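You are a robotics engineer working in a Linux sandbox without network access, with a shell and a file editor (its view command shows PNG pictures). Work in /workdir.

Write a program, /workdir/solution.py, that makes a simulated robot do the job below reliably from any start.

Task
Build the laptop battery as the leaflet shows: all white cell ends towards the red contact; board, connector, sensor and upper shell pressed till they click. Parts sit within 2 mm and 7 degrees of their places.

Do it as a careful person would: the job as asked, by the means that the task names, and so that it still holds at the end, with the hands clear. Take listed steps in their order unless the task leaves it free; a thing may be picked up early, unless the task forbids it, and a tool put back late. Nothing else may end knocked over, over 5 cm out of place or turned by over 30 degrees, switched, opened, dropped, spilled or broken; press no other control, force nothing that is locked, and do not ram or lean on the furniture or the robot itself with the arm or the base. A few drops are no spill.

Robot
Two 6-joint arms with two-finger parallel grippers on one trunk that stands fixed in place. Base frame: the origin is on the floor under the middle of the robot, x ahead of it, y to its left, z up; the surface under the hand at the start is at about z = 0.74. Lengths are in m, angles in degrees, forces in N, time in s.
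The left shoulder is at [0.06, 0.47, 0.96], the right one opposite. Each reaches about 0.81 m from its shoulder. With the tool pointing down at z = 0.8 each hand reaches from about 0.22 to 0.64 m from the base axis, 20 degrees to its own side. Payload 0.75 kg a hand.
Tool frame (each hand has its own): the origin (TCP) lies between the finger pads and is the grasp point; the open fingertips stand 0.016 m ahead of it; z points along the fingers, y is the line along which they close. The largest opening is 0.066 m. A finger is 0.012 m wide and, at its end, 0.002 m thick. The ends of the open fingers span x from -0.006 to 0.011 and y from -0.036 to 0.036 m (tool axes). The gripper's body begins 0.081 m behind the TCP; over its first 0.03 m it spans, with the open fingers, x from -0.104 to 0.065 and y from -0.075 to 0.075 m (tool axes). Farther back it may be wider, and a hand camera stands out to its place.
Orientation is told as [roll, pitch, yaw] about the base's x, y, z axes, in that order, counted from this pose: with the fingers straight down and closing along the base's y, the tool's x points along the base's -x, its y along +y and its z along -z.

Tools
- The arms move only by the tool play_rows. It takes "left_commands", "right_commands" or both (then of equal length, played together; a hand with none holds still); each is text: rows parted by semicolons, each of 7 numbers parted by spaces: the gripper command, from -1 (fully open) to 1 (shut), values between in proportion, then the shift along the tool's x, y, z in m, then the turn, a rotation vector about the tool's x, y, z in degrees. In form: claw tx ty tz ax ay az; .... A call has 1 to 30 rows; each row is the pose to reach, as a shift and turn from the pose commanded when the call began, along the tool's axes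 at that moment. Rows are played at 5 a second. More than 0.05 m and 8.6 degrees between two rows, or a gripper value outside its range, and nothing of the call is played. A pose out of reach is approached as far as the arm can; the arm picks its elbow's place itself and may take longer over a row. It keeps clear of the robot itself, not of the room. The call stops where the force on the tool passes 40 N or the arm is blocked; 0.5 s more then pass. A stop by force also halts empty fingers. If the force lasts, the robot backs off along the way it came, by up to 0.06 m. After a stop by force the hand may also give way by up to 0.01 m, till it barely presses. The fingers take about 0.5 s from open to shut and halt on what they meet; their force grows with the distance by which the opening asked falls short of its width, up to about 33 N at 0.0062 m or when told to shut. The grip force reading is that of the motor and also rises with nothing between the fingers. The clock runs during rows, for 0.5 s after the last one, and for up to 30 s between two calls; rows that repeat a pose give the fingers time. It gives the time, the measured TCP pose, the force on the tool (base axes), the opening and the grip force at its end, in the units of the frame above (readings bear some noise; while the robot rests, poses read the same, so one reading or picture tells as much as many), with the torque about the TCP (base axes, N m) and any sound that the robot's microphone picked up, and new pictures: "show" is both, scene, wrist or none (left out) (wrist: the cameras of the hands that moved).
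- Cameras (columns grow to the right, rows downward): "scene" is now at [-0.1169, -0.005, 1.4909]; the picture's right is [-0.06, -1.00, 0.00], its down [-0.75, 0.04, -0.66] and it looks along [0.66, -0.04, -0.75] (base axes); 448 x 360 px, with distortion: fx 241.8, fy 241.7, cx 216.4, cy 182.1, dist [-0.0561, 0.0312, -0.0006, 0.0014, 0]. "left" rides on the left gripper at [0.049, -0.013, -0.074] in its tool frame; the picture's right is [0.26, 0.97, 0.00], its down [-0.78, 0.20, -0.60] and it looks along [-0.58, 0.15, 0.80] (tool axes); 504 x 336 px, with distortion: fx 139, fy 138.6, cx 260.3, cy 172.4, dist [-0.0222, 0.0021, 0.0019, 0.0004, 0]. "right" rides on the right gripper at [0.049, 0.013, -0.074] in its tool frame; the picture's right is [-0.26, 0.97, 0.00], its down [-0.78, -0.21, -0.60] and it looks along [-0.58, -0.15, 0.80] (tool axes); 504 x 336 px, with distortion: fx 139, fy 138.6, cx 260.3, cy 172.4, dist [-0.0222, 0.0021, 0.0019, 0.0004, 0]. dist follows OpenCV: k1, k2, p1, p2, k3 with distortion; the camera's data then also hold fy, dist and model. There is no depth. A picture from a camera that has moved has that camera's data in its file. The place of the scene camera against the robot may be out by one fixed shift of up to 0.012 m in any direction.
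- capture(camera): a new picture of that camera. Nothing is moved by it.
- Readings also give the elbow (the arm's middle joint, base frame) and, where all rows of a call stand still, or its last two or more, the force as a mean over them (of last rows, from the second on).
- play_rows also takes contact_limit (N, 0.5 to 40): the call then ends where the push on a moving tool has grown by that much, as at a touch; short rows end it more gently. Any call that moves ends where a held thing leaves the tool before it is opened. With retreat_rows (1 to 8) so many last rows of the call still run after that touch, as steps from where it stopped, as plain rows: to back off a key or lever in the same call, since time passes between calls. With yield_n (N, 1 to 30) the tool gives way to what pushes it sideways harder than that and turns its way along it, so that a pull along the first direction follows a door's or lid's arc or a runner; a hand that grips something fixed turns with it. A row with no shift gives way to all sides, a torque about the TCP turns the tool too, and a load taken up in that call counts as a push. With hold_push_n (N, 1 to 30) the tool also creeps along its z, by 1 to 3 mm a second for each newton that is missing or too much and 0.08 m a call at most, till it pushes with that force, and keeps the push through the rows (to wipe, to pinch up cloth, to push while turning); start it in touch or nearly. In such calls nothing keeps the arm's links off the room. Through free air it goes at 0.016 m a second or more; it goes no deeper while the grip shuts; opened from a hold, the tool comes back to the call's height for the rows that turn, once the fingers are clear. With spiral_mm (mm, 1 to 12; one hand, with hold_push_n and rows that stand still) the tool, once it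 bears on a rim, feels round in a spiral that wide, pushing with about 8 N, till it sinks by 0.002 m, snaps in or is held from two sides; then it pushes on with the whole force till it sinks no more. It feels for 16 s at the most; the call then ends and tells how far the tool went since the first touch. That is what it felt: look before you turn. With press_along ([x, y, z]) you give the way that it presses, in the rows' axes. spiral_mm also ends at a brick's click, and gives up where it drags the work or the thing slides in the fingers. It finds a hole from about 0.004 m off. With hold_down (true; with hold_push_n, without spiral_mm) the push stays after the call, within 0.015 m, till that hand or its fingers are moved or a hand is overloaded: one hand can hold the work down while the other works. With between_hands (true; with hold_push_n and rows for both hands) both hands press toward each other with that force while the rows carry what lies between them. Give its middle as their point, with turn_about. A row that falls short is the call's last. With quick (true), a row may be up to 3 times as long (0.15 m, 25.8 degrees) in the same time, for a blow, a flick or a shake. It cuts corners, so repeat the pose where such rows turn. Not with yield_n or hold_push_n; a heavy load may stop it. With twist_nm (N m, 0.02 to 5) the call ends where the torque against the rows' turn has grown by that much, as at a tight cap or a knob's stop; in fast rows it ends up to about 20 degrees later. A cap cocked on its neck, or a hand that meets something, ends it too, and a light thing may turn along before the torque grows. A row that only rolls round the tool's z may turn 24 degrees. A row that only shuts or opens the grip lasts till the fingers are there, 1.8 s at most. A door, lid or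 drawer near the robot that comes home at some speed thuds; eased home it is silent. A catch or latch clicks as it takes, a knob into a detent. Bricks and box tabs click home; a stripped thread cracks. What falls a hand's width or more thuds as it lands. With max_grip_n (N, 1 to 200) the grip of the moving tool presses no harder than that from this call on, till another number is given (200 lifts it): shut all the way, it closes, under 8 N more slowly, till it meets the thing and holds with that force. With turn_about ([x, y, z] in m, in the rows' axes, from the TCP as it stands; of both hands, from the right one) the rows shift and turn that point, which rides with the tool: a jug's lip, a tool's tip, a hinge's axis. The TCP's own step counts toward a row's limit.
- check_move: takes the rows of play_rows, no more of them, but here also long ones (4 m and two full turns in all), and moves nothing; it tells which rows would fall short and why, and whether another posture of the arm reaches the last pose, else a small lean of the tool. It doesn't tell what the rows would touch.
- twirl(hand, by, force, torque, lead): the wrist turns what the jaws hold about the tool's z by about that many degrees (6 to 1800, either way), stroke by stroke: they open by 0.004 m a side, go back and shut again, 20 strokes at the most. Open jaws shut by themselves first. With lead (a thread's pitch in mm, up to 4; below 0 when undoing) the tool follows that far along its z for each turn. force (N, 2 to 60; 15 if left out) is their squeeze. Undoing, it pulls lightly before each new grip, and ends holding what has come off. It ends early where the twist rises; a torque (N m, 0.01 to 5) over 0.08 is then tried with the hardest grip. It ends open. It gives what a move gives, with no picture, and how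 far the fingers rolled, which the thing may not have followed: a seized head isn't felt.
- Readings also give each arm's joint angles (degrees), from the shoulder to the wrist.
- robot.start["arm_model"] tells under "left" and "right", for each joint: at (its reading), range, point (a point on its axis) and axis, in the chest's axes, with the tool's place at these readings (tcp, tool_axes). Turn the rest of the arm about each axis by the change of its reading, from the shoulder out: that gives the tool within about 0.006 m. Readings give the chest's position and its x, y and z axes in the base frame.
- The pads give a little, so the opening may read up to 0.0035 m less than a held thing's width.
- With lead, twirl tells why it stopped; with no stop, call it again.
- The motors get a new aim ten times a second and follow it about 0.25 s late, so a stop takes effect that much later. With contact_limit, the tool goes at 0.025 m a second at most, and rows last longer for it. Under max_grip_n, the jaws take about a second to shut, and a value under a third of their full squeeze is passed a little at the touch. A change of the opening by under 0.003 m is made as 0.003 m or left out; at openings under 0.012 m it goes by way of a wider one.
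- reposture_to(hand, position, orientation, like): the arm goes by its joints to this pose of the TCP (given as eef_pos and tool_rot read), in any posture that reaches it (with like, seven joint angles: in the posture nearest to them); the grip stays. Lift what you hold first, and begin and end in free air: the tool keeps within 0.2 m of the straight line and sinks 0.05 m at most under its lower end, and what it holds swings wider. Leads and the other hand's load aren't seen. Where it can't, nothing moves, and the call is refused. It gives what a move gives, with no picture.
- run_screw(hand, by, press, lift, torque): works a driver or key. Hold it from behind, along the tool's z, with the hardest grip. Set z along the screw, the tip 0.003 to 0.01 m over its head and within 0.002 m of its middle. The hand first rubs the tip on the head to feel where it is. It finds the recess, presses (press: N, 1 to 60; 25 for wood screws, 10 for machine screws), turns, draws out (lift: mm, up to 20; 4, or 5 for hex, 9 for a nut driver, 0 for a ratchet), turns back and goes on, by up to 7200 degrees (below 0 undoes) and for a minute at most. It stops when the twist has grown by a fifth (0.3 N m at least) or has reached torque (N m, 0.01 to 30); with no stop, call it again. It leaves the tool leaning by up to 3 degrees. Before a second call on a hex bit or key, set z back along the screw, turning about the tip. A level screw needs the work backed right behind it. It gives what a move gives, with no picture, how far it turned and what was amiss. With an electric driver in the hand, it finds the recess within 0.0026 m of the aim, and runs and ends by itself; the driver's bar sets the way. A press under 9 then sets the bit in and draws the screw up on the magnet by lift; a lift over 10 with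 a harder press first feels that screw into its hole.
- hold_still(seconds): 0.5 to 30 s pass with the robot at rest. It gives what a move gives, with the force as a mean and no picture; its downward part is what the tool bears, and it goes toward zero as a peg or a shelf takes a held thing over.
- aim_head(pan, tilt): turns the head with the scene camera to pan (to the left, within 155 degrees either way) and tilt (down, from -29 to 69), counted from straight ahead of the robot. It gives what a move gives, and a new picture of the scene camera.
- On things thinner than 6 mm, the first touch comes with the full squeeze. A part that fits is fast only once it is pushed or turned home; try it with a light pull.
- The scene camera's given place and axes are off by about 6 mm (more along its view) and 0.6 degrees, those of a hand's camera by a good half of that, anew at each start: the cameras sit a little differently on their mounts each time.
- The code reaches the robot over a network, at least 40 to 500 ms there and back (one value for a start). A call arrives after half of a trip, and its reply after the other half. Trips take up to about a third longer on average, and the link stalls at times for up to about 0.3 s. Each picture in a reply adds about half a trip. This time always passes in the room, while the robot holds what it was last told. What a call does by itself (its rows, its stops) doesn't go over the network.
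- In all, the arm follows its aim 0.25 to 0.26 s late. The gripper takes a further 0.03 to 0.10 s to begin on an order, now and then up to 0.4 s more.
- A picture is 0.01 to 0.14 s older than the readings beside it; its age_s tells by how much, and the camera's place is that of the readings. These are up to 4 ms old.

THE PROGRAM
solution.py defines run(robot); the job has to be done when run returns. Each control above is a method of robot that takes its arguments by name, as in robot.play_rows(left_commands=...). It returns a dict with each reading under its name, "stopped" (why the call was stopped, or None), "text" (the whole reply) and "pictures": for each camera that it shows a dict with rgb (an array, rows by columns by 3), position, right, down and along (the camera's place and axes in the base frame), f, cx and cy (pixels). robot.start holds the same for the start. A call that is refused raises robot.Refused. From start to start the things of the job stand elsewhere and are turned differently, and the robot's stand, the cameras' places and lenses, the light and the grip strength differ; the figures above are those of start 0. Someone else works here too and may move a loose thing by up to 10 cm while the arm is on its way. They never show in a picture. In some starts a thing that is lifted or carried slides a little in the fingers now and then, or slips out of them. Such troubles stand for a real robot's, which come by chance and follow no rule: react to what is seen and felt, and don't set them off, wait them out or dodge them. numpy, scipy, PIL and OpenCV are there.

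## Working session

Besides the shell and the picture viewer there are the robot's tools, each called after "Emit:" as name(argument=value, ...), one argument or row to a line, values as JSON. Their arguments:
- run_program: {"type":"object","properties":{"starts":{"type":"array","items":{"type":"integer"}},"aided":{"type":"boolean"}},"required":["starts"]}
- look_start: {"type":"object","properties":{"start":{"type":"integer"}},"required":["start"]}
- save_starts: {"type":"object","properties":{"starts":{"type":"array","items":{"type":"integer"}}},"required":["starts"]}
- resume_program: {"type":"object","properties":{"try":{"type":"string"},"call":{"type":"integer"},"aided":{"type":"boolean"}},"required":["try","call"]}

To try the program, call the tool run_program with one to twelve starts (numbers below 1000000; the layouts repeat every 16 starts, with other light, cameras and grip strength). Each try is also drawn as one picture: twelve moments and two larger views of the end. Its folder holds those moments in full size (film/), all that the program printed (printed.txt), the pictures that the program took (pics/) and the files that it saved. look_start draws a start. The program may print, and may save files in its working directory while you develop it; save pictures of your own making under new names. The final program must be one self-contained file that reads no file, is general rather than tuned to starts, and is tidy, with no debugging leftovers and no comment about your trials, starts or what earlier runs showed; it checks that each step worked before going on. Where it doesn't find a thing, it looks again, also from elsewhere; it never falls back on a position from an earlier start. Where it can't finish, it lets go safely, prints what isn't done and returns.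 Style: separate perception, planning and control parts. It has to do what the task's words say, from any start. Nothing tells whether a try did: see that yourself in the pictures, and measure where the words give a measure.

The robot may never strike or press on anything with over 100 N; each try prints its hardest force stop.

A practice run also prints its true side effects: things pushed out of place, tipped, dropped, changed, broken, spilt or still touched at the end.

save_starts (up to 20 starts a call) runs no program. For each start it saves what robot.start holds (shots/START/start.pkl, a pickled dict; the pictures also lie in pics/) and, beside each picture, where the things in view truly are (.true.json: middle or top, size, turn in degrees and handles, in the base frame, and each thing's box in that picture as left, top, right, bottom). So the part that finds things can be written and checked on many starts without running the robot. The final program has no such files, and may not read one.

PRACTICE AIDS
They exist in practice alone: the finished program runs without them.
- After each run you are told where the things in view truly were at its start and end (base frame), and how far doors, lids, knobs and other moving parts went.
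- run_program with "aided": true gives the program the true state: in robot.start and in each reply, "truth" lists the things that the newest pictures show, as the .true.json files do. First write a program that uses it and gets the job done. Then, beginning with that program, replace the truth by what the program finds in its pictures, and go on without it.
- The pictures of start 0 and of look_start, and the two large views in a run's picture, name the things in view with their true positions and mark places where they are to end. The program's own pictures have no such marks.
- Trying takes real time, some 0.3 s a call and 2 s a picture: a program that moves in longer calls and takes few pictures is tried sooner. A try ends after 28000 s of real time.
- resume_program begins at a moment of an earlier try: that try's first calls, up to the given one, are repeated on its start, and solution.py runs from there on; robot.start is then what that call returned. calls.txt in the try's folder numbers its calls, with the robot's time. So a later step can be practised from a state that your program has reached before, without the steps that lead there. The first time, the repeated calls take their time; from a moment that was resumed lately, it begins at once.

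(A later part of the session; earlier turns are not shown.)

```bash
cd /workdir && cat src/i_fit.py
```

```text
# ======================================================================================
# Control: putting parts into the lower shell
# ======================================================================================

class Fitter(Handler):
    """The joints are too soft and sticky to hit a slot exactly. So one corner of a part goes in
    first, with room to spare, and is then pushed against the slot's end, which guides the rest."""

    SPARE = 2.5
    AIMS = (0, 0), (0, 1), (0.6, 0), (-0.6, 1.5), (0, 3), (1.2, 1), (-1.2, 1), (0, -1), (0.6, 2.5), (-0.6, 0)

    def check(self, part, view, carried=False):
        """See how the hand stands to the shell, and the part to the hand."""
        self.bench.register(view)
        self.watch(part, view, self.SLIPPED * (1 if carried else part.kind.plain))

    def snapped(self, part):
        return part.kind.catch > 0 and self.rig.ear.clicked

    def put_in(self, part, place):
        kind = part.kind
        self.rig.make_way(part.holder)
        _, spin, entry = self.planner.entry(part, place)
        part.reframe(spin)
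        try:
            if not (self.fold_on if kind is LID else self.lead_in)(part, entry):
                return
        except Trouble:
            if not self.snapped(part):
                raise
        view = self.let_go(part)
        if kind is not LID:
            part.lying = self.bench.seat(place) @ shift(0, 0, 1 + kind.catch / 2)
        if kind is CONNECTOR and not self.snapped(part):
            part.doubt()
        self.review(part, place, view)

    def carry(self, part, tool, slip):
        """Bring a part over the shell, and tell whether it is still held as it was."""
        planned = part.in_hand
        self.check(part, self.rig.travel(part.holder, tool, show=True), True)
        return np.less(distance(planned, part.in_hand), (slip, 8)).all()

    def lead_in(self, part, entry):
        """Bring a part into its slot and, if it is held near its middle, press it home.
        False if that has to be planned anew."""
        arm, kind = part.holder, part.kind

        def tool(*where, **how):
            return entry.pose(*where, **how) @ inv(part.in_hand)

        if not self.carry(part, tool(kind.mouth + 20, 1, self.SPARE), 3):
            return False
        part.twins, part.evidence = part.twins[:1], part.evidence[:1]
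        if kind in (CONNECTOR, SENSOR):
            self.feel_height(part, entry, tool)
        for across, back in self.AIMS:
            if self.lead_toe(part, entry, tool, across, self.SPARE + back) and self.lower_heel(part, entry, tool):
                arm.bear(entry.last @ inv(part.in_hand), 0.4 * entry.ahead, 3)
                note("level", entry.state(part.pose))  #dev
                if kind is CELL or self.work_down(part, entry, tool):
                    break
            if self.snapped(part):
                break
            self.draw_out(part, entry)
        else:
            self.planner.tried.append(arm.tool)
            raise Trouble("the %s does not find its slot" % kind.name)
        for room in 3.5, 5.0:
            if kind.catch and not self.snapped(part) and abs(part.grip) < 20:
                self.grip_higher(part, entry, room)
                self.press(part, arm, -self.bench.shell[:3, 0])
        return True

    def grip_higher(self, part, entry, room):
        """Shift the fingers up on a part that stands in its slot, so that they stay clear of the rim as it goes home."""
        arm, tips = part.holder, apply(entry.seat @ inv(part.in_hand), finger_cloud(part.width))
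        rise = TABLE_Z + RIM + room - tips[:, 2].min()
        note("rise %.1f" % rise)  #dev
        if rise > 1:
            arm.relax()
            part.released()
            arm.grip(part.width + 5)
            goal = shift(rise * Z) @ arm.tool
            arm.move(goal, free=False)
            arm.settle(goal, (1.5, 1.5, 0.7), tries=2, free=False)
            arm.grip(0, 5)
            note("regripped gap %.1f" % arm.gap, arm.miss(goal))  #dev
            part.grasped(arm, part.width)

    def feel_height(self, part, entry, tool):
        """Stand a part on the wall beside its slot, clear of the contacts: that tells how far out the hand's height is."""
        arm, wall = part.holder, RIM - FLOOR
        beside = dict(across=-4.2, back=3.0 * entry.end * (1 if part.kind is CONNECTOR else -1))
        self.check(part, arm.move(tool(wall + 6, **beside), 4, show=True))
        arm.settle(tool(wall + 3.5, **beside), 0.9)
        arm.move(tool(wall - 5, **beside), 2.5, free=False)
        error = np.mean(entry.state(part.pose)[:2]) - wall
        note("felt", entry.state(part.pose), "error %.1f" % error)  #dev
        arm.relax()
        arm.move(shift(0, 0, 4) @ arm.tool, 2, free=False)
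        if abs(error) < 3.8:
            entry.seat = shift(error * Z) @ entry.seat

    def draw_out(self, part, entry):
        """Lift a part straight off its slot. If the light shell is seen to come along, lower it and lift in another way."""
        arm, rise = part.holder, RIM - FLOOR + 2.5 - min(entry.state(part.pose)[:2])
        arm.relax()
        start = arm.tool
        for yaw in (0, 2, -2) if rise > 1.5 and part.kind is not CELL else ():
            lifted = about(shift(part.pose[:3, 3]), [0, 0, rise, 0, 0, yaw]) @ start
            if not self.bench.shell_lifted(arm.bear(lifted, 0.2 * entry.aside, 4, show=True)):
                break
            note("CAME ALONG", yaw)  #dev
            arm.move(start, 2, free=False)

    def lead_toe(self, part, entry, tool, across, back):
        """Dip the toe, and tell whether it has gone into the slot."""
        arm, top = part.holder, max(part.kind.mouth, RIM - FLOOR)
        self.check(part, arm.move(tool(top + 5, 1, back, across), 4, show=True))
        tolerance = 1.2 - 0.6 * np.abs(entry.aside)
        arm.settle(tool(top + 3, 1, back, across), tolerance, part.in_hand @ entry.toe)
        note("hover", entry.state(part.pose))  #dev
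        arm.move(tool(entry.deep - 0.4, 1, back, across), 2.5, free=False)
        note("dip", entry.state(part.pose), "wanted %.1f" % entry.deep)  #dev
        return entry.state(part.pose).toe < (entry.deep + top) / 2

    def lower_heel(self, part, entry, tool):
        """Push the toe against the slot's end and let the heel down, if need be swinging it from side to side;
        tell whether it may have gone in. A tall part is pushed less, or it would turn in the fingers."""
        arm, kind = part.holder, part.kind
        ease = min(1, 9 / kind.half[2])
        for force, swings in (0.8, [0]), (1.6, [0, 1, -1]), (2.6, [0, 2, -2]):
            arm.bear(tool(entry.deep - 0.4, 1), ease * force * (entry.ahead - 0.7 * Z), 3)
            state = entry.state(part.pose)
            note("slide", state)  #dev
            if state.back < -4 or entry.strayed(part.pose):
                return False
            for swing in swings if state.back < 1.2 or force > 2.5 else ():
                yaw = entry.end * np.degrees(swing / 2 / kind.half[1])
                arm.bear(tool(entry.low, entry.slant, 0, swing / 2, yaw),
                         ease * force * (entry.ahead - Z) + 0.3 * swing * entry.aside)
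                note("heel", entry.state(part.pose))  #dev
                if entry.state(part.pose).heel < kind.mouth - 1.2:
                    return True
        return kind.catch > 0 and not entry.strayed(part.pose)

    def work_down(self, part, entry, tool):
        """Rock a part under a light push till it is down, and tell whether it is."""
        arm, kind, height = part.holder, part.kind, np.inf
        enough = (kind.catch + kind.mouth) / 2 if kind.catch else 3.2
        for amount in 0, 1, 1.8, 2.5:
            for along, across in ((1, 1), (-1, -1), (1, -1), (-1, 1)) if amount else ():
                push = amount * (0.5 * along * entry.ahead + 0.3 * across * entry.aside)
                arm.bear(tool(0, yaw=along * across * amount * 15 / kind.half[1]), push - 2.5 * Z, rest=0)
            self.check(part, arm.bear(tool(0), -2.5 * Z, show=True))
            note("down", entry.state(part.pose))  #dev
            before, height = height, max(entry.state(part.pose)[:2])
            if height < kind.catch + 1.2 or before - 0.4 < height < enough or self.snapped(part):
                break
        return height < enough and not entry.strayed(part.pose)

    def press(self, part, arm, inward):
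        """Press down harder and harder till a part clicks. A slight slant keeps the shell from tipping."""
        start = arm.tool
        for force in range(6, 27 if part.kind.catch else 9, 2):
            arm.bear(start, force * (0.08 * inward - Z), 1)
            note("press", force, "reads %.0f" % arm.force, -arm.miss(start))  #dev
            if self.snapped(part) or arm.force > 33 or np.linalg.norm(arm.miss(start)) > 7:
                break

    def review(self, part, place, view):
        """See whether a part that has been let go sits in its place. A click is proof of that."""
        bench, spread = self.bench, part.kind.plain * np.array([1, 1, 3, 3, 3, 1.5])
        bench.register(view)
        if self.snapped(part):
            return bench.seat_part(part, place)
        if part.kind is LID:
            part.lying = bench.seat(place) @ shift(0, 0, 2)
            seen = bench.locate(part, self.rig.look_at_shell(), self.ROUGH)
        else:
            seen = bench.locate(part, [view], spread)
        for goal in () if seen else self.planner.closer_sights(view.arm, part.lying[:3, 3]):
            view = self.rig.travel(view.arm, goal, show=True)
            bench.register(view)
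            seen = seen or bench.locate(part, [view], 2 * spread)
        offset = bench.offset(part, place)
        note("review", part.kind.name, offset.ravel(), seen)  #dev
        if not seen:
            bench.lose(part)
            raise Trouble("the %s is not in its place" % part.kind.name)
        if not part.kind.catch and max(np.abs(offset[:, :2]).max(), offset[:, 2].max()) < 3:
            bench.seat_part(part, place)

    def is_started(self, part, place):
        """Whether a loose part is in its slot, but not home, and pressing on it may help."""
        offset = self.bench.offset(part, place)
        return part.presses < 3 and np.abs(offset[:, :2]).max() < 2.5 and offset[:, 2].max() < part.kind.mouth - 1.0

    def press_home(self, part, place):
        """Press on the higher half of a part that is in its slot."""
        bench, heights = self.bench, self.bench.offset(part, place)[:, 2]
        part.presses += 1
        view = self.press_on(part, 0.5 * min(part.kind.half[1], 50) * np.clip(heights[1] - heights[0], -1, 1))
        part.lying = shift((bench.seat(place)[2, 3] - part.lying[2, 3]) / 2 * Z) @ part.lying
        self.review(part, place, view)

    def press_on(self, part, along):
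        """Press with the fingertips on top of a part, that far from its middle, and give a picture of it."""
        bench, across = self.bench, heading(part.lying[:3, 1]) - 90

        def point():
            return apply(part.lying, along * Y) + part.kind.half[2] * Z

        cost, arm, tool = self.planner.touch(part, [point() + 3 * Z], (across, across + 180))
        if np.isinf(cost):
            raise Trouble("the %s cannot be pressed" % part.kind.name)
        self.rig.make_way(arm)
        tool, arm.opening = shift(-point() - 3 * Z) @ tool, 36
        view = self.rig.travel(arm, drawn_back(shift(point()) @ tool, 25), show=True)
        bench.register(view)
        bench.locate(part, [view], self.NEAR / 2)
        arm.opening = 0
        self.touch(arm, shift(point()) @ tool)
        self.press(part, arm, -bench.shell[:3, 0])
        return self.lift_off(arm)

    def fold_on(self, lid, entry):
        """Hook a front corner of the upper shell over the lip, draw it up to the lip, and fold it down.
        It is pressed at once only if it is held near its middle. False if that has to be planned anew."""
        arm, seat, end, central = lid.holder, entry.seat, 1 if lid.grip > 0 else -1, abs(lid.grip) < 62
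        corners = LID.half * [(-1, end, -1), (-1, -end, -1), (1, end, -1), (1, -end, -1)]
        inward = seat[:3, 0] - end * seat[:3, 1]

        def tool(height, out=(0, 0), tilt=0.0, roll=0.0):
            tipped = about(shift(corners[0]), [0, 0, 0, -end * tilt, -roll, 0])
            return seat @ shift(-out[0], end * out[1], height) @ tipped @ inv(lid.in_hand)

        def state():
            return apply(inv(seat) @ lid.pose, corners) - corners

        if not self.carry(lid, tool(26, (65, 0)), 5):
            return False
        arm.move(tool(22), 15)
        arm.settle(tool(20, (0, 0), 0.7, 4), 1.0)
        arm.move(tool(6, (0.5, 0.5), 0.7, 4), 4)
        for count, out in enumerate([(1, 1), (1, 1), (2, 2), (0.3, 2), (2, 0.3)]):
            if count:
                arm.relax()
            arm.move(tool(4.5, out, 0.7, 4), 3, free=False)
            arm.settle(tool(4, out, 0.7, 4), 0.8)
            note("lid hover", state().ravel())  #dev
            arm.bear(tool(-1, out, 0.7, 4), -1.0 * Z, 3)
            note("lid corner", state().ravel())  #dev
            arm.bear(tool(0, (0, 0), 0.7, 4), 1.5 * inward - 1.5 * Z, 3)
            note("lid drawn", state().ravel())  #dev
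            arm.bear(tool(0, (0, 0), 0, 4), 1.5 * inward - 2 * Z, 2)
            note("lid edge", state().ravel())  #dev
            arm.bear(tool(0), 1.0 * inward - 3 * Z, 4)
            note("lid folded", state().ravel())  #dev
            self.check(lid, arm.bear(tool(0), -4 * Z, show=True))
            note("lid seen", state().ravel())  #dev
            level = state()[:, 2].max() < 5.5
            if central:
                self.press(lid, arm, 0 * X)
            note("lid pressed", state().ravel())  #dev
            if self.snapped(lid) or level and (count > 1 or not central):
                break
        return True
```

```bash
cd /workdir && sed -n '171,$p' runs/023_start118/log.txt | grep -v "fit .* shell" | grep "plan\|TROUBLE\|gap\|grasp\|STEP\|found\|truth held\|STOP" | cut -c1-150 | head -75; echo; grep -n "pop\|snap\|MEND\|STEP\|STOPPED\|TROUBLE" runs/023_start127/log.txt | cut -c1-150 | tail -42
```

```text
[210 611] === STEP 1 bridge contact cpu 94
[210 611] plan bridge contact 4.2 (right,False) (left,False) [410.0 -75.0 755.0]
[220 635] at the grasp right [0.2 0.9 1.1]
[221 637] gap 0.0 of 40.0
[221 637] TROUBLE the fingers have not got the bridge contact
[223 641] plan bridge contact 4.2 (right,False) (left,False) [411.0 -60.9 753.6]
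[225 648] TROUBLE the bridge contact is not where it was seen
[227 653] plan bridge contact 4.3 (right,False) (left,False) [342.5 -120.0 753.8]
[233 667] at the grasp right [-0.2 -0.9 -0.1]
[234 669] gap 38.9 of 40.0
[235 670]    truth held err [-0.1 -0.1 -1.7] tool [0.2 0.1 1.7] start off 1.8 tilt 0 
[235 670] plan bridge contact 3.7 (right,False) (left,False) [342.9 -100.1 780.3]
[236 675]    truth held err [-0.1 -1.4 -1.6] tool [-0.0 -1.4 1.6] start off 2.1 tilt 3 
[242 686] plan bridge contact 4.2 (right,False) (left,True) [281.7 -13.0 741.9]
[247 696] at the grasp right [-0.6 0.2 0.8]
[248 698] gap 39.2 of 40.0
[249 700]    truth held err [0.1 -0.8 0.1] tool [-0.3 -0.8 -0.1] start off 0.8 tilt 90 UNSEEN
[249 700] plan bridge contact 7.2 (right,False) (right,False) (left,True) [282.1 -10.8 767.1]
[250 704]    truth held err [0.0 -0.9 -0.3] tool [-0.8 -0.4 0.2] start off 1.3 tilt 86 
[256 714] plan bridge contact 4.4 (right,False) (left,True) [288.0 -18.2 745.4]
[263 730] at the grasp right [0.3 0.2 -0.3]
[264 733] gap 0.0 of 40.0
[264 733] TROUBLE the fingers have not got the bridge contact
[266 736] plan bridge contact 4.7 (right,False) (left,True) [288.6 -18.9 744.4]
[273 751] at the grasp right [-0.2 0.3 0.9]
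[274 753] gap 38.9 of 40.0
[275 755]    truth held err [-0.5 0.1 0.5] tool [0.4 -0.3 -0.5] start off 0.6 tilt 90 
[275 755] plan bridge contact 8.2 (right,False) (right,False) (left,True) [306.5 -14.9 767.5]
[276 758]    truth held err [-0.4 -0.0 0.6] tool [0.2 -0.4 -0.6] start off 0.7 tilt 85 
[282 768] plan bridge contact 5.2 (right,False) (left,True) [288.5 -15.9 744.8]
[290 780] at the grasp right [0.4 1.4 0.9]
[291 782] gap 38.9 of 40.0
[292 784]    truth held err [-0.3 -0.2 -0.5] tool [-0.1 -0.3 0.5] start off 1.5 tilt 85 
[292 784] plan bridge contact inf None [286.7 -16.2 769.5]
[292 784] TROUBLE there is no room for the bridge contact
[293 787] plan bridge contact inf None [286.1 -16.4 789.1]
[293 787] TROUBLE there is no room for the bridge contact
[294 789] plan bridge contact inf None [285.6 -16.6 809.0]
[294 789] TROUBLE there is no room for the bridge contact
[295 792] plan bridge contact inf None [285.4 -17.5 827.8]
[295 792] TROUBLE there is no room for the bridge contact
[296 795] plan bridge contact inf None [284.4 -18.4 847.3]
[296 795] TROUBLE there is no room for the bridge contact
[297 797] plan bridge contact inf None [283.8 -19.1 866.5]
[297 797] TROUBLE there is no room for the bridge contact
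[298 800] plan bridge contact inf None [283.5 -19.5 885.2]
[298 800] TROUBLE there is no room for the bridge contact
[299 802] plan bridge contact inf None [283.3 -20.4 904.1]
[299 802] TROUBLE there is no room for the bridge contact
[300 805] plan bridge contact inf None [282.3 -21.1 923.3]
[300 805] TROUBLE there is no room for the bridge contact
[301 808] plan bridge contact inf None [282.1 -22.2 942.2]
[301 808] TROUBLE there is no room for the bridge contact
[302 810] plan bridge contact inf None [281.6 -22.5 960.9]
[302 810] TROUBLE there is no room for the bridge contact
[303 813] plan bridge contact inf None [281.6 -22.3 980.8]
[303 813] TROUBLE there is no room for the bridge contact
[304 815] plan bridge contact inf None [280.9 -22.7 1000.5]
[304 815] TROUBLE there is no room for the bridge contact
[305 818] plan bridge contact inf None [280.2 -24.0 1020.4]
[305 818] TROUBLE there is no room for the bridge contact

23:[31 96] === STEP 0 minus contact cpu 44
77:[75 205] === STEP 1 bridge contact cpu 57
129:[117 285] === STEP 2 bridge contact cpu 69
156:[141 334] TROUBLE the bridge contact has slipped out
353:[352 678] === STEP 3 plus contact cpu 131
383:[378 727] === STEP 4 control board cpu 136
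553:[531 960] SOUND ['heard: snap']
556:[535 966] === STEP 5 connector cpu 158
619:[588 1064] SOUND ['heard: snap']
622:[592 1071] === STEP 6 heat sensor cpu 168
693:[669 1198] SOUND ['heard: snap']
696:[673 1204] === STEP 7 battery cell cpu 177
715:[686 1230] STOPPED stopped in row 10 (left hand): the held thing left the tool; the commanded pose is now the measured one
716:[686 1230] TROUBLE the left arm was stopped
742:[709 1268] === STEP 8 battery cell cpu 185
754:[711 1276] TROUBLE the battery cell is not where it was seen
788:[735 1320] === STEP 9 battery cell cpu 193
822:[756 1360] === STEP 10 battery cell cpu 198
830:[769 1383] STOPPED stopped in row 3 (left hand): the held thing left the tool; the commanded pose is now the measured one
831:[769 1383] TROUBLE the left arm was stopped
851:[789 1429] STOPPED stopped in row 5 (left hand): the held thing left the tool; the commanded pose is now the measured one
852:[789 1429] TROUBLE the left arm was stopped
886:[812 1472] === STEP 11 battery cell cpu 211
912:[835 1513] === STEP 12 battery cell cpu 215
959:[874 1614] === STEP 13 upper battery shell cpu 227
1051:[948 1729] SOUND ['heard: snap']
1054:[950 1732] SOUND ['heard: pop']
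1074:[978 1789] SOUND ['heard: snap']
1076:[979 1790] SOUND ['heard: pop']
1097:[1009 1851] SOUND ['heard: snap']
1099:[1010 1852] SOUND ['heard: pop']
1115:[1036 1909] SOUND ['heard: snap']
```

```bash
cd /workdir; wc -l src/*.py; cat src/f_plan.py
```

```text
   178 src/a_geom.py
   178 src/b_models.py
   275 src/c_fit.py
   282 src/d_detect.py
   339 src/d_find.py
   144 src/e_kin.py
   470 src/f_plan.py
   150 src/g_arm.py
   266 src/h_handle.py
   269 src/i_fit.py
   138 src/j_job.py
  2689 total
# ======================================================================================
# Planning: grasps, room for the hand, and ways through the air
# ======================================================================================

FINGER_POINTS = np.array([(x, y, z) for z in (16, 13, 10, 6, 1, -6, -16, -32, -55)
                          for x in np.linspace(max(-2.1 - 0.37 * (16 - z), -25.6), 7.8 + 0.22 * (16 - z), 3)
                          for y in (0.1 + 0.102 * (16 - z), 1.5 + 0.44 * (16 - max(z, -38)))])
BODY = Shape().box((-104, 68), (-75, 75), (-125, -79), BLACK).box((-45, 45), (-45, 45), (-240, -111), BLACK)
BODY_CORNERS = np.array([(x, y, -79) for x in np.linspace(-104, 68, 8) for y in np.linspace(-75, 75, 7)]
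                        + [(x, y, -125) for x in (-104, -18, 68) for y in (-75, 0, 75)]
                        + [(x, y, z) for x in (-45, 45) for y in (-45, 45) for z in (-170, -240)])
BODY_POINTS = np.array([*itertools.product((-34, -3, 28), np.linspace(-76, 76, 7), [-77]),
                        *itertools.product((-34, 28), (-76, -38, 38, 76), [-108]),
                        *itertools.product((42, 64), (-25, 0, 25), [-66]), (64, -25, -92), (64, 25, -92),
                        *itertools.product((-62, -85), (-24, 0, 24), [-82]),
                        *itertools.product([-118], (-24, 0, 24), (-98, -135)),
                        *itertools.product((-42, 42), (-42, 0, 42), (-170, -240))])


def finger_cloud(openings):
    """The points of both fingers, for each opening."""
    one = FINGER_POINTS + np.multiply.outer(np.asarray(openings, float) / 2, Y)[..., None, :]
    return np.concatenate([one, one * [1, -1, 1]], -2)


def hand_cloud(opening):
    return np.r_[finger_cloud(opening), BODY_POINTS]


def clearance(points, solids):
    """The least distance of each set of points from (shape, pose) solids, up to 30 mm."""
    flat = points.reshape(-1, 3)
    least = np.full(len(flat), 30.0)
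    for shape, T in solids:
        corners = apply(T, np.concatenate(shape.corners))
        near = np.flatnonzero(flat[:, 2] < corners[:, 2].max() + 30)
        near = near[((flat[near] > corners.min(0) - 30) & (flat[near] < corners.max(0) + 30)).all(1)]
        if len(near):
            least[near] = np.minimum(least[near], shape.clearance(apply(inv(T), flat[near])))
    return least.reshape(points.shape[:-1]).min(-1)


def pointing(tip, yaw=0.0, lean=0.0, towards=0.0):
    """The tool pose with the fingertips at a place, pointing down and, by lean, towards a heading."""
    return shift(tip) @ turn(Z, towards) @ turn(Y, -lean) @ turn(Z, yaw - towards) @ DOWN @ inv(TIP)


def drawn_back(tool, way):
    return tool @ shift(0, 0, -way)


def spread_for(width):
    """The opening with which fingers come to a part of that width."""
    return np.minimum(np.where(width < 10, width + 12, width + 9.5), OPEN)


def loosened(kind, width):
    """The opening with which fingers leave a part."""
    return np.minimum(width + (4 if kind is CELL else 9), OPEN)


def hands_apart(tool, width, tools, widths):
    """How much room a hand leaves each of some others on one part, while either is open."""
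    room = np.full(len(tools), np.inf)
    for opening, openings in (width, spread_for(widths)), (spread_for(width), widths):
        theirs, mine = inv(tool) @ tools, inv(tools) @ tool
        bodies = np.minimum(BODY.clearance(apply(theirs, BODY_CORNERS)), BODY.clearance(apply(mine, BODY_CORNERS)))
        room = np.minimum(room, bodies.min(1) / 3 - 3)
        for points, gap in ((apply(theirs, finger_cloud(openings)), opening),
                            (apply(mine, finger_cloud(opening)), openings[:, None])):
            room = np.minimum(room, BODY.clearance(points).min(1) - 6)
            points[..., 1] = np.abs(points[..., 1]) - gap / 2
            room = np.minimum(room, FINGERS[1].clearance(points).min(1))
    return room


class Grasp(collections.namedtuple("Grasp", "arm tool width in_air", defaults=[False])):
    """An arm's hold on a part: the tool's pose in the part's frame, the width in the fingers,
    and whether the part is taken from the other hand or from the table."""


class Grasps:
    """All ways to hold a kind of part, with a cost for being off the middle or aslant."""

    def __init__(self, kind):
        half, found = kind.half, []
        for close, entry, side in itertools.product(range(3), range(3), (-1, 1)):
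            if close == entry or half[close] > 29 or (kind in (CELL, LID) and (close, entry, side) != (0, 2, 1)):
                continue
            along = 3 - close - entry
            last = half[along] - 5
            offsets = np.linspace(-last, last, 2 * int(last / 12) + 3)
            if kind is BOARD and close == 0:
                offsets = CHIPS if entry == 2 else ()
            across, normal = np.eye(3)[close], side * np.eye(3)[entry]
            for lean, offset, flip in itertools.product(range(-40, 41, 10), offsets, (-1, 1)):
                corner = 5 * abs(np.sin(np.radians(lean)))
                depth = min({CELL: 12.0, LID: 9.0}.get(kind, 7.0), 2 * half[entry] - corner)
                ahead = apply(turn(across, lean), -normal)
                tip = normal * (half[entry] - depth) + offset * np.eye(3)[along]
                axes = np.c_[np.cross(flip * across, ahead), flip * across, ahead]
                cost = (lean / (35 if half[entry] > 4 else 25)) ** 2 + 2 * (offset / (half[along] + 15)) ** 2
                found.append((pose(axes, tip) @ inv(TIP), 2 * half[close], cost))
        self.tools, self.widths, self.costs = map(np.array, zip(*found))
        self.spun = kind.alike[:, None] @ self.tools
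        self.sides = kind.alike if kind is CELL else [UPRIGHT, FACE_UP, FACE_DOWN, *(turn(X, a) for a in (90, 180, 270))]

    def side_for(self, tool):
        """How a part comes to lie when it is set down by a hand that holds it so."""
        return min(self.sides, key=lambda side: (side @ tool)[2, 2])

    def passing(self, tool, width):
        """For each grasp: the cost of taking the part over with it from a hand that holds it so,
        and the tool pose for that."""
        spun = self.spun[::1 + len(self.spun) // 20]
        apart = np.degrees(np.arccos((spun[..., :3, 2] @ tool[:3, 2]).clip(-1, 1)))
        able = (apart > 65) & (apart < 135) & (np.linalg.norm((spun @ TIP - tool @ TIP)[..., :3, 3], axis=-1) > 5)
        room = np.zeros(able.shape)
        room[able] = hands_apart(tool, width, spun[able], np.broadcast_to(self.widths, able.shape)[able])
        room /= np.where(np.abs(spun[..., :3, 1] @ tool[:3, 1]) > 0.8, 4, 1)
        cost = np.where(room > 1, 2 / room.clip(1, 6) + ((apart - 95) / 50) ** 2, np.inf)
        return cost.min(0), spun[cost.argmin(0), np.arange(len(self.tools))]

    def cost_like(self, tool):
        return self.costs[np.linalg.norm((self.spun - tool)[..., :3, :] / (1, 1, 1, 30), axis=(2, 3)).min(0).argmin()]

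    @functools.lru_cache(maxsize=None)
    def passing_from(self, index):
        return self.passing(self.tools[index], self.widths[index])


GRASPS = {kind: Grasps(kind) for kind in KINDS}


class Entry:
    """The way of a part into its seat with one end, the toe, ahead of the other, the heel.
    deep: how high the toe is as it slides. low, slant: its height and the share of the tilt as the heel goes in.
    Neither may bring the part to bear on its catch. last: where it is let go; a cell's fingers must stay
    above the parts beside it."""

    State = collections.namedtuple("State", "toe heel back across")

    def __init__(self, kind, seat, end):
        self.kind, self.seat, self.end = kind, seat, end
        self.toe, self.heel = (shift(0, side * kind.half[1], -kind.half[2]) for side in (end, -end))
        self.ahead, self.aside = end * seat[:3, 1], seat[:3, 0]
        rise = 2 * kind.half[1] * np.sin(np.radians(kind.tilt))
        self.deep = max(kind.mouth - rise, kind.catch - 0.3 * rise)
        self.slant = min(0.6, (kind.mouth - kind.catch - 2.4) / (0.7 * rise))
        self.low = max(self.deep - 1, kind.catch - 0.3 * self.slant * rise - 0.5)
        self.last = self.pose(11.5, across=-1) if kind is CELL else seat

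    def pose(self, height, tilt=0.0, back=0.0, across=0.0, yaw=0.0):
        """The part with its toe that far over, behind and beside its place, and a share of the tilt."""
        tilted = about(self.toe, [0, 0, 0, -self.end * tilt * self.kind.tilt, 0, 0])
        return self.seat @ shift(across, -self.end * back, height) @ tilted @ turn(Z, yaw)

    def state(self, T):
        toe, heel = ((inv(self.seat @ point) @ T @ point)[:3, 3] for point in (self.toe, self.heel))
        return self.State(toe[2], heel[2], -self.end * toe[1], toe[0])

    def strayed(self, T):
        """Whether a flat part is beside its slot."""
        return self.kind is not CELL and abs(self.state(T).across) > 3.4


class Planner:
    """Plans within what the bench knows."""

    REGRASP, FEW = 2.0, 14

    def __init__(self, bench, arms):
        self.bench, self.arms, self.tried = bench, arms, []

    @staticmethod
    def closeness(tools, poses, way):
        """For a stack of tool poses: from 0 for each that is far from some poses to 1 for each that is the same."""
        return sum(np.exp(-np.linalg.norm((tools - T)[..., :3, :] / (0.6, 0.6, 0.6, way), axis=(-2, -1))) for T in poses)

    def stand_cost(self, arm, tools, openings, but=None, spare=1.0):
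        """What it costs to have the tool at a stack of poses; infinite where it cannot be.
        Plans for later keep something to spare, so that a closer look does not upset them."""
        cost, able = np.full(tools.shape[:-2], np.inf), tools[..., 2, 2] < -0.6 - 0.06 * spare
        margin = np.zeros(able.shape)
        margin[able] = np.minimum(arm.calibration.margin(tools[able]),
                                  arm.calibration.margin(drawn_back(tools[able], 35)) + 1)
        able &= margin > 2.5 * spare
        if able.any():
            solids, chosen = self.bench.solids(but), tools[able]
            tips, body = apply(chosen, finger_cloud(np.broadcast_to(openings, able.shape)[able])), apply(chosen, BODY_POINTS)
            beside = clearance(tips, solids)
            over = np.minimum(clearance(body, solids), body[..., 2].min(1) - TABLE_Z)
            cramped = self.bench.clutter.cost(tips, body) if self.bench.clutter else 0
            cost[able] = np.where((tips[..., 2].min(1) > TABLE_Z - 5 + 2 * spare) & (beside > spare - 0.8) & (over > 6 * spare),
                                  2 / (1 + beside.clip(0)) ** 2 + 8 / over.clip(3) + 4 / margin[able].clip(2)
                                  + 3 * (1 + chosen[:, 2, 2]) + cramped + 10 * self.closeness(chosen, arm.mishaps, 60),
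                                  np.inf)
        return cost

    def pick_costs(self, arm, part, but=None):
        """For each symmetry and grasp. A grasp like one that has been tried in vain costs more, and
        so does one with a finger higher than the other: a cell would roll out under it."""
        grasps = GRASPS[part.kind]
        tools = part.lying @ grasps.spun
        return (self.stand_cost(arm, tools, spread_for(grasps.widths), but or part) + grasps.costs
                + 2 * self.closeness(tools, self.tried, 20) + 50 * np.abs(tools[..., 2, 1]) ** 3)

    def place_costs(self, arm, part, place, tools, widths, spare=1.0):
        """For each end that may lead, each symmetry and each of the tool poses."""
        kind, costs = part.kind, []
        tools = np.where((widths < 2 * kind.half[0] + 1)[:, None, None], kind.alike[:, None] @ tools, np.eye(4))
        entries = [Entry(kind, self.bench.seat(place), end) for end in (1, -1)]
        openings = loosened(kind, widths) + 4 * spare * (kind is CELL)
        home = self.stand_cost(arm, entries[0].last @ tools, openings, part, spare)
        for entry in entries:
            costs.append(np.full(home.shape, np.inf))
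            able = np.isfinite(home)
            leading = entry.pose(entry.deep, 1, 1.5) @ tools[able]
            costs[-1][able] = 0.6 * home[able] + 3 * self.closeness(leading, self.tried, 20) + 0.4 * self.stand_cost(
                arm, leading, np.broadcast_to(widths, able.shape)[able], part, spare)
        return np.array(costs)

    def entry(self, part, place):
        """The cost, the symmetry and the way for putting a part in as it is held; or None."""
        costs = self.place_costs(part.holder, part, place, inv(part.in_hand)[None], np.array([part.width]), 0.0)[..., 0]
        end, spin = np.unravel_index(costs.argmin(), costs.shape)
        if np.isfinite(costs.min()):
            return costs.min(), inv(part.kind.alike[spin]), Entry(part.kind, self.bench.seat(place), (1, -1)[end])

    def holds(self, part, place):
        """The least cost of bringing a part to its place, and the series of grasps for that: it may change
        hands twice, of which the first time by way of the table. If it is held, that grasp is the first."""
        grasps, plans, starts = GRASPS[part.kind], [(np.inf, None)], []
        ends = {arm: self.place_costs(arm, part, place, grasps.tools, grasps.widths).min((0, 1)) + 2 * grasps.costs
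                for arm in self.arms}
        if part.holder:
            held, direct = Grasp(part.holder, inv(part.in_hand), part.width), self.entry(part, place)
            starts.append((0.0, held, UPRIGHT, lambda: grasps.passing(held.tool, held.width)))
            plans += [(direct[0] + 2 * grasps.cost_like(held.tool), [held])] if direct else []
        for arm in () if part.holder else self.arms:
            costs = self.pick_costs(arm, part)
            spins, costs = part.kind.alike[costs.argmin(0)], costs.min(0)
            for k in {*self.cheapest(costs), *self.cheapest(costs + ends[arm])[:1]}:
                grasp = Grasp(arm, spins[k] @ grasps.tools[k], grasps.widths[k])
                starts.append((costs[k], grasp, spins[k], functools.partial(grasps.passing_from, k)))
                plans.append((costs[k] + ends[arm][k], [grasp]))
        best, fee = min(plans, key=lambda plan: plan[0]), self.REGRASP + 0.5 * part.regrasps
        starts.sort(key=lambda start: start[0])
        for cost, *start in starts:
            best = self.by_hand_over(part, ends, best, fee, cost + fee + 5 * (part.kind is LID), *start)
        for cost, grasp, *_ in starts[:4]:
            best = self.by_stopover(part, ends, best, fee, cost + fee + grasps.cost_like(grasp.tool), grasp)
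        return best

    def by_hand_over(self, part, ends, best, fee, start, grasp, spin, passing):
        """The best plan so far, or a better one in which the other hand takes over from that grasp."""
        grasps, giver, taker = GRASPS[part.kind], grasp.arm, grasp.arm.other
        if start + min(ends[taker].min(), fee + ends[giver].min()) >= best[0]:
            return best
        onward, tools = passing()
        options = [(start + (onward + ends[taker])[k], k, None) for k in self.cheapest(onward + ends[taker])[:3]]
        for last in self.cheapest(ends[giver]) if part.kind not in (CELL, LID) else ():
            rest = start + fee + ends[giver][last]
            if rest < best[0]:
                via = onward + grasps.costs + grasps.passing_from(last)[0]
                options += [(rest + via[k], k, last) for k in self.cheapest(via)[:2]]
        for cost, k, last in sorted(options, key=lambda option: option[0]):
            series = [grasp, Grasp(taker, spin @ tools[k], grasps.widths[k], True)]
            series += [] if last is None else [Grasp(giver, spin @ grasps.tools[last], grasps.widths[last], True)]
            if cost < best[0] and all(self.meeting(*pair) is not None for pair in zip(series, series[1:])):
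                return cost, series
        return best

    def by_stopover(self, part, ends, best, fee, start, grasp):
        """The best plan so far, or a better one in which the part is set down from that grasp."""
        grasps, options = GRASPS[part.kind], []
        above = np.where((part.kind is CELL) | ((grasps.side_for(grasp.tool) @ grasps.tools)[:, 2, 2] < -0.7), 0, np.inf)
        for arm in self.arms:
            options += [(ends[arm][k], [Grasp(arm, grasps.tools[k], grasps.widths[k])])
                        for k in self.cheapest(ends[arm] + above)[:2]]
            for last in self.cheapest(np.where(above, ends[arm], np.inf))[:4] if start + fee + 1 < best[0] else ():
                via = fee + ends[arm][last] + grasps.costs + grasps.passing_from(last)[0] + above
                options += [(via[k], [Grasp(arm.other, grasps.tools[k], grasps.widths[k]),
                                      Grasp(arm, grasps.tools[last], grasps.widths[last], True)])
                            for k in self.cheapest(via)[:1]]
        for cost, series in sorted(options, key=lambda option: option[0]):
            if start + cost + 1 < best[0] and (len(series) == 1 or self.meeting(*series) is not None):
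                cost += start + self.stopover(part, grasp, series[0])[0]
                best = min(best, (cost, [grasp, *series]), key=lambda plan: plan[0])
        return best

    def cheapest(self, costs):
        order = np.argsort(costs)[:self.FEW]
        return order[np.isfinite(costs[order])].tolist()

    def trial_poses(self):
        chance, poses = np.random.default_rng(0), np.tile(np.eye(4), (20000, 1, 1))
        poses[:, :3, :3] = Rotation.random(len(poses), chance).as_matrix()
        poses[:, :3, 3] = chance.uniform((330, -50, 830), (420, 50, 980), (len(poses), 3))
        return poses

    def meeting(self, giving, taking):
        """A pose in the air for a part, at which both hands can hold it; or None."""
        poses = self.trial_poses
        for grasp in giving, taking:
            ahead = poses[:, :3, :3] @ grasp.tool[:3, 2]
            poses = poses[(ahead[:, 2] < -0.2) & (ahead[:, 1] * grasp.arm.sign < -0.3)]
        cost = 0.008 * poses[:, 2, 3]
        for grasp in giving, taking:
            tools, calibration = poses @ grasp.tool, grasp.arm.calibration
            margin = np.minimum(calibration.margin(tools), calibration.margin(drawn_back(tools, 60)))
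            body = apply(tools, BODY_CORNERS[[0, 6, 49, 55, 56, 58, 62, 64]]).min(1)
            able = (margin > 6) & (body[:, 2] > TABLE_Z + 50) & (body[:, 0] > 180)
            cost += np.where(able, 10 / margin.clip(1) + (1 + tools[:, 2, 2]) ** 2 + np.abs(tools[:, 0, 2] - 0.2), np.inf)
        return poses[cost.argmin()] if np.isfinite(cost).any() else None

    def room_for(self, part, poses):
        """How much bare table there is round a part at each of some poses."""
        points = apply(poses, part.kind.cloud)
        return np.minimum(self.bench.clutter.at(self.bench.clutter.room, points).min(1),
                          clearance(points, self.bench.solids(part)))

    def stopover(self, part, giving, taking=None):
        """The cost and the pose of a place on the table where a hand can set a part down, and
        where it can be taken again with a given grasp."""
        kind, chance, side = part.kind, np.random.default_rng(0), GRASPS[part.kind].side_for(giving.tool)
        poses = np.tile(np.eye(4), (8000, 1, 1))
        poses[:, :3, :3] = Chain.spin(2, chance.uniform(-180, 180, len(poses)))
        poses[:, :2, 3] = chance.uniform((270, -300), (640, 300), (len(poses), 2))
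        poses[:, 2, 3] = TABLE_Z + kind.height(side)
        holds = [giving._replace(tool=side @ giving.tool)]
        holds += [taking if kind is CELL else taking._replace(tool=side @ taking.tool)] if taking else []
        for arm, tool, *_ in holds:
            poses = poses[arm.calibration.margin(poses @ tool) > 4]
        room = self.room_for(part, poses @ side) if len(poses) else np.zeros(0)
        poses, room = poses[room > 8][:300], room[room > 8][:300]
        cost = 12 / room + sum(self.stand_cost(arm, poses @ tool, spread_for(width), part) for arm, tool, width, _ in holds)
        return (cost.min(), poses[cost.argmin()] @ side) if np.isfinite(cost).any() else (np.inf, None)

    def touch(self, part, points, yaws=range(0, 360, 30)):
        """The cost, the arm and the tool pose for bringing shut fingers to the first of some points on a part,
        and on to the others."""
        tools = np.array([pointing(points[0], yaw, lean, towards) for yaw in yaws
                          for lean, towards in [(0, 0), *itertools.product(range(8, 49, 8), range(-90, 91, 15))]])
        costs = np.array([np.mean([self.stand_cost(arm, shift(point - points[0]) @ tools, 0.0, part, 0.5)
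                                   for point in points], 0) for arm in self.arms])
        arm, k = np.unravel_index(costs.argmin(), costs.shape)
        return costs.min(), self.arms[arm], tools[k]

    def pull(self, part):
        """A way to shift a part with the fingertips to where it is easier to grip, or at least nearer: the arm,
        the tool pose behind the part, the shift and where the part will then lie; or None."""
        def remoteness(T):
            return min(np.linalg.norm(T[:3, 3] - arm.chain.shoulder) for arm in self.arms)

        T, clutter, best = part.lying, self.bench.clutter, (np.inf, None)
        for side in (shift(T[:3, 3]) @ turn(Z, heading(T[:3, 1]) + 90 * quarter) for quarter in range(4)):
            half = np.abs(apply(inv(side) @ T, np.concatenate(part.kind.shape.corners))).max(0)
            spread, options = 0.64 * (half[0] ** 2 + half[1] ** 2), []
            for lever, length in itertools.product(np.linspace(8 - half[1], half[1] - 8, 5) if half[1] > 40 else [0.0],
                                                   (18, 32, 55, 80)):
                share = length / (lever ** 2 + spread)
                moved = about(side, [-share * spread, 0, 0, 0, 0, np.degrees(share * lever)]) @ T
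                moved[2, 3] = clutter.at(clutter.ground, moved[:3, 3]) + part.kind.height(T)
                moved = Part(part.kind, moved)
                pick = min(self.pick_costs(arm, moved, part).min() for arm in self.arms)
                cost = (min(pick, 15 + (remoteness(moved.lying) - remoteness(T)) / 20) + length / 60 + 2 * (half[0] > 2 * half[1])
                        + 0.3 * max(10 - self.room_for(part, moved.lying[None])[0], 0))
                options += [(cost, lever, length, moved.lying, gap) for gap in (16, 12, 8)]
            for cost, lever, length, lying, gap in sorted(options, key=lambda option: option[0]):
                if cost - gap / 4 + 0.5 < best[0]:
                    tip = apply(side, (half[0] + gap - 7 * (part.kind is CELL), lever, max(half[2] - 2, 3 - half[2])))
                    touch, arm, tool = self.touch(part, [tip, tip - (length + gap / 2) * side[:3, 0]])
                    if cost + touch - gap / 4 < best[0]:
                        best = cost + touch - gap / 4, (arm, tool, -(length + gap / 2) * side[:3, 0], lying)
        return best[1]

    def sights(self, arm, seed):
        """Five poses from which a hand sees much of the lower shell, in postures as unlike as may be."""
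        chance, shell = np.random.default_rng(seed), self.bench.shell
        tools = np.array([pointing(shell[:3, 3] + (x, arm.sign * y, z), *angles) for x, y, z, *angles in
                          chance.uniform((-90, 0, 55, -180, 0, -180), (30, 170, 90, 180, 30, 180), (2000, 6))])
        tools = tools[np.isfinite(self.stand_cost(arm, tools, OPEN))]
        seen = apply(inv(tools) @ shell, [(x, y, 10) for x in (-25, 25) for y in np.linspace(-110, 110, 12)])
        seen = ((abs(seen[..., 0] - 57) < 53) & (abs(seen[..., 1]) < 130)).sum(1)
        tools = tools[seen >= np.percentile(seen, 70)]
        q = arm.calibration.posture(tools) * [2, 2, 1, 2, 2, 0.6]
        chosen = [abs(q[:, 3:] - [0, 140, 0]).sum(1).argmin()]
        for _ in range(4):
            chosen.append(np.linalg.norm(q[:, None] - q[chosen], axis=2).min(1).argmax())
        return tools[sorted(chosen, key=lambda k: q[k, 5])]

    def best_sights(self, arm, tools, costs, apart):
        """Up to three of some poses for looking from, well apart from each other."""
        costs = (costs + self.stand_cost(arm, tools, OPEN) + self.bench.clutter.depth(apply(tools, hand_cloud(OPEN)))
                 + abs(arm.calibration.posture(tools)[:, 5]) / 90)
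        chosen = []
        while len(chosen) < 3 and costs.min() < 9:
            chosen.append(tools[costs.argmin()])
            costs[np.linalg.norm(tools[:, :2, 3] - chosen[-1][:2, 3], axis=1) < apart] = np.inf
        return chosen

    def tools_round(self, spot, low, high, lean, count):
        """Poses by chance, with the fingertips in a box round a spot on the table."""
        chance = np.random.default_rng(len(self.bench.decoys))
        offsets, angles = chance.uniform(low, high, (count, 3)), chance.uniform((-180, 0, -180), (180, lean, 180), (count, 3))
        return np.array([pointing(np.r_[spot[:2], TABLE_Z] + offset, *angle) for offset, angle in zip(offsets, angles)])

    def closer_sights(self, arm, spot):
        """Low poses from which a hand sees the table round a spot."""
        tools = self.tools_round(spot, (-110, -110, 70), (70, 110, 120), 30, 1000)
        aim = apply(inv(tools), [np.r_[spot[:2], TABLE_Z]])[:, 0]
        return self.best_sights(arm, tools, np.hypot(aim[:, 0] - 55, aim[:, 1]) / 20, 70)

    def side_sights(self, arm, part):
        """Poses from which a hand sees one of a part's long edges squarely and at full length."""
        T, half = part.lying, part.kind.half
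        tools, worth = self.tools_round(T[:3, 3], (-80, -80, 15), (80, 80, 60), 45, 6000), []
        for side in 1, -1:
            ends = apply(inv(tools) @ T, half * [(0, -1, side), (0, 1, side)])
            rays, seen = ends - arm.mount[:3, 3], apply(inv(arm.mount), ends)
            pixels = seen[..., :2] / seen[..., 2:].clip(1)
            free = np.isinf(cast(fingers(UPRIGHT, OPEN), arm.mount[:3, 3], rays.reshape(-1, 3))[0]).reshape(-1, 2)
            facing = -side * (rays.mean(1) * (T[:3, 2] @ tools[:, :3, :3])).sum(1) / np.linalg.norm(rays.mean(1), axis=1)
            shown = (facing > 0.5) & (free & (np.abs(pixels) < (1.5, 1.05)).all(-1)).all(1)
            worth.append(shown * facing * np.linalg.norm(pixels[:, 0] - pixels[:, 1], axis=1))
        worth = np.max(worth, 0) * (clearance(apply(tools, hand_cloud(OPEN)), self.bench.solids()) > 10)
        return self.best_sights(arm, tools, 1 / (worth + 1e-6), 30)

    def route(self, arm, goal):
        """Joint postures from where the arm is to a pose, on the lowest way that clears everything."""
        ends = arm.q, arm.calibration.posture(goal)
        held = [part for part in self.bench.parts if part.holder is arm]
        cloud = np.concatenate([hand_cloud(arm.opening)] + [apply(part.in_hand, part.kind.cloud) for part in held])
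        best = None
        for height in (0, 70, 110, 160, 220) if self.bench.clutter else (100,):
            vias = [ends[0], *(self.raised(arm, q, height) for q in ends), ends[1]]
            path = np.concatenate([self.joint_steps(arm, a, b) for a, b in zip(vias, vias[1:]) if a is not b])
            if not self.bench.clutter:
                return path
            points = apply(arm.calibration.tool(np.r_[[ends[0]], path]), cloud)
            solid = np.minimum(clearance(points, self.bench.solids() + arm.other.solids()), points[..., 2].min(1) - TABLE_Z)
            way, lack = [np.linalg.norm(points[:, 0] - points[k, 0], axis=1) for k in (0, -1)], 0
            for weight, room in (3, solid), (1, 30 - self.bench.clutter.depth(points - 20 * Z)):
                wanted = np.minimum(room[0] + 0.2 * way[0], room[-1] + 0.2 * way[1]).clip(max=31) - 3
                lack += weight * (wanted - room).clip(0).max()
            if lack <= 0:
                return path
            if best is None or lack < best[0] - 1:
                best = lack, path
        return best[1]

    @staticmethod
    def raised(arm, q, height):
        """The posture with the fingertips at least that high over the table."""
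        tool = arm.calibration.tool(q)
        lift = TABLE_Z + height - (tool @ TIP)[2, 3]
        if lift <= 0:
            return q
        inward = unit((arm.chain.shoulder - tool[:3, 3]) * (1, 1, 0))
        tools = np.array([shift(lift * Z + way * inward) @ tool for way in range(0, 100, 5)])
        return arm.calibration.posture(tools[arm.calibration.margin(tools).clip(max=4).argmax()]).clip(Chain.LOW, Chain.HIGH)

    @staticmethod
    def joint_steps(arm, a, b):
        sweep = arm.chain.forward(a + np.linspace(0, 1, 13)[:, None] * (b - a))
        length, angle = np.sum([distance(A, B) for A, B in zip(sweep, sweep[1:])], 0)
        count = int(max(length / 36, angle / 7.5)) + 1
        return a + np.linspace(0, 1, count + 1)[1:, None] * (b - a)
```

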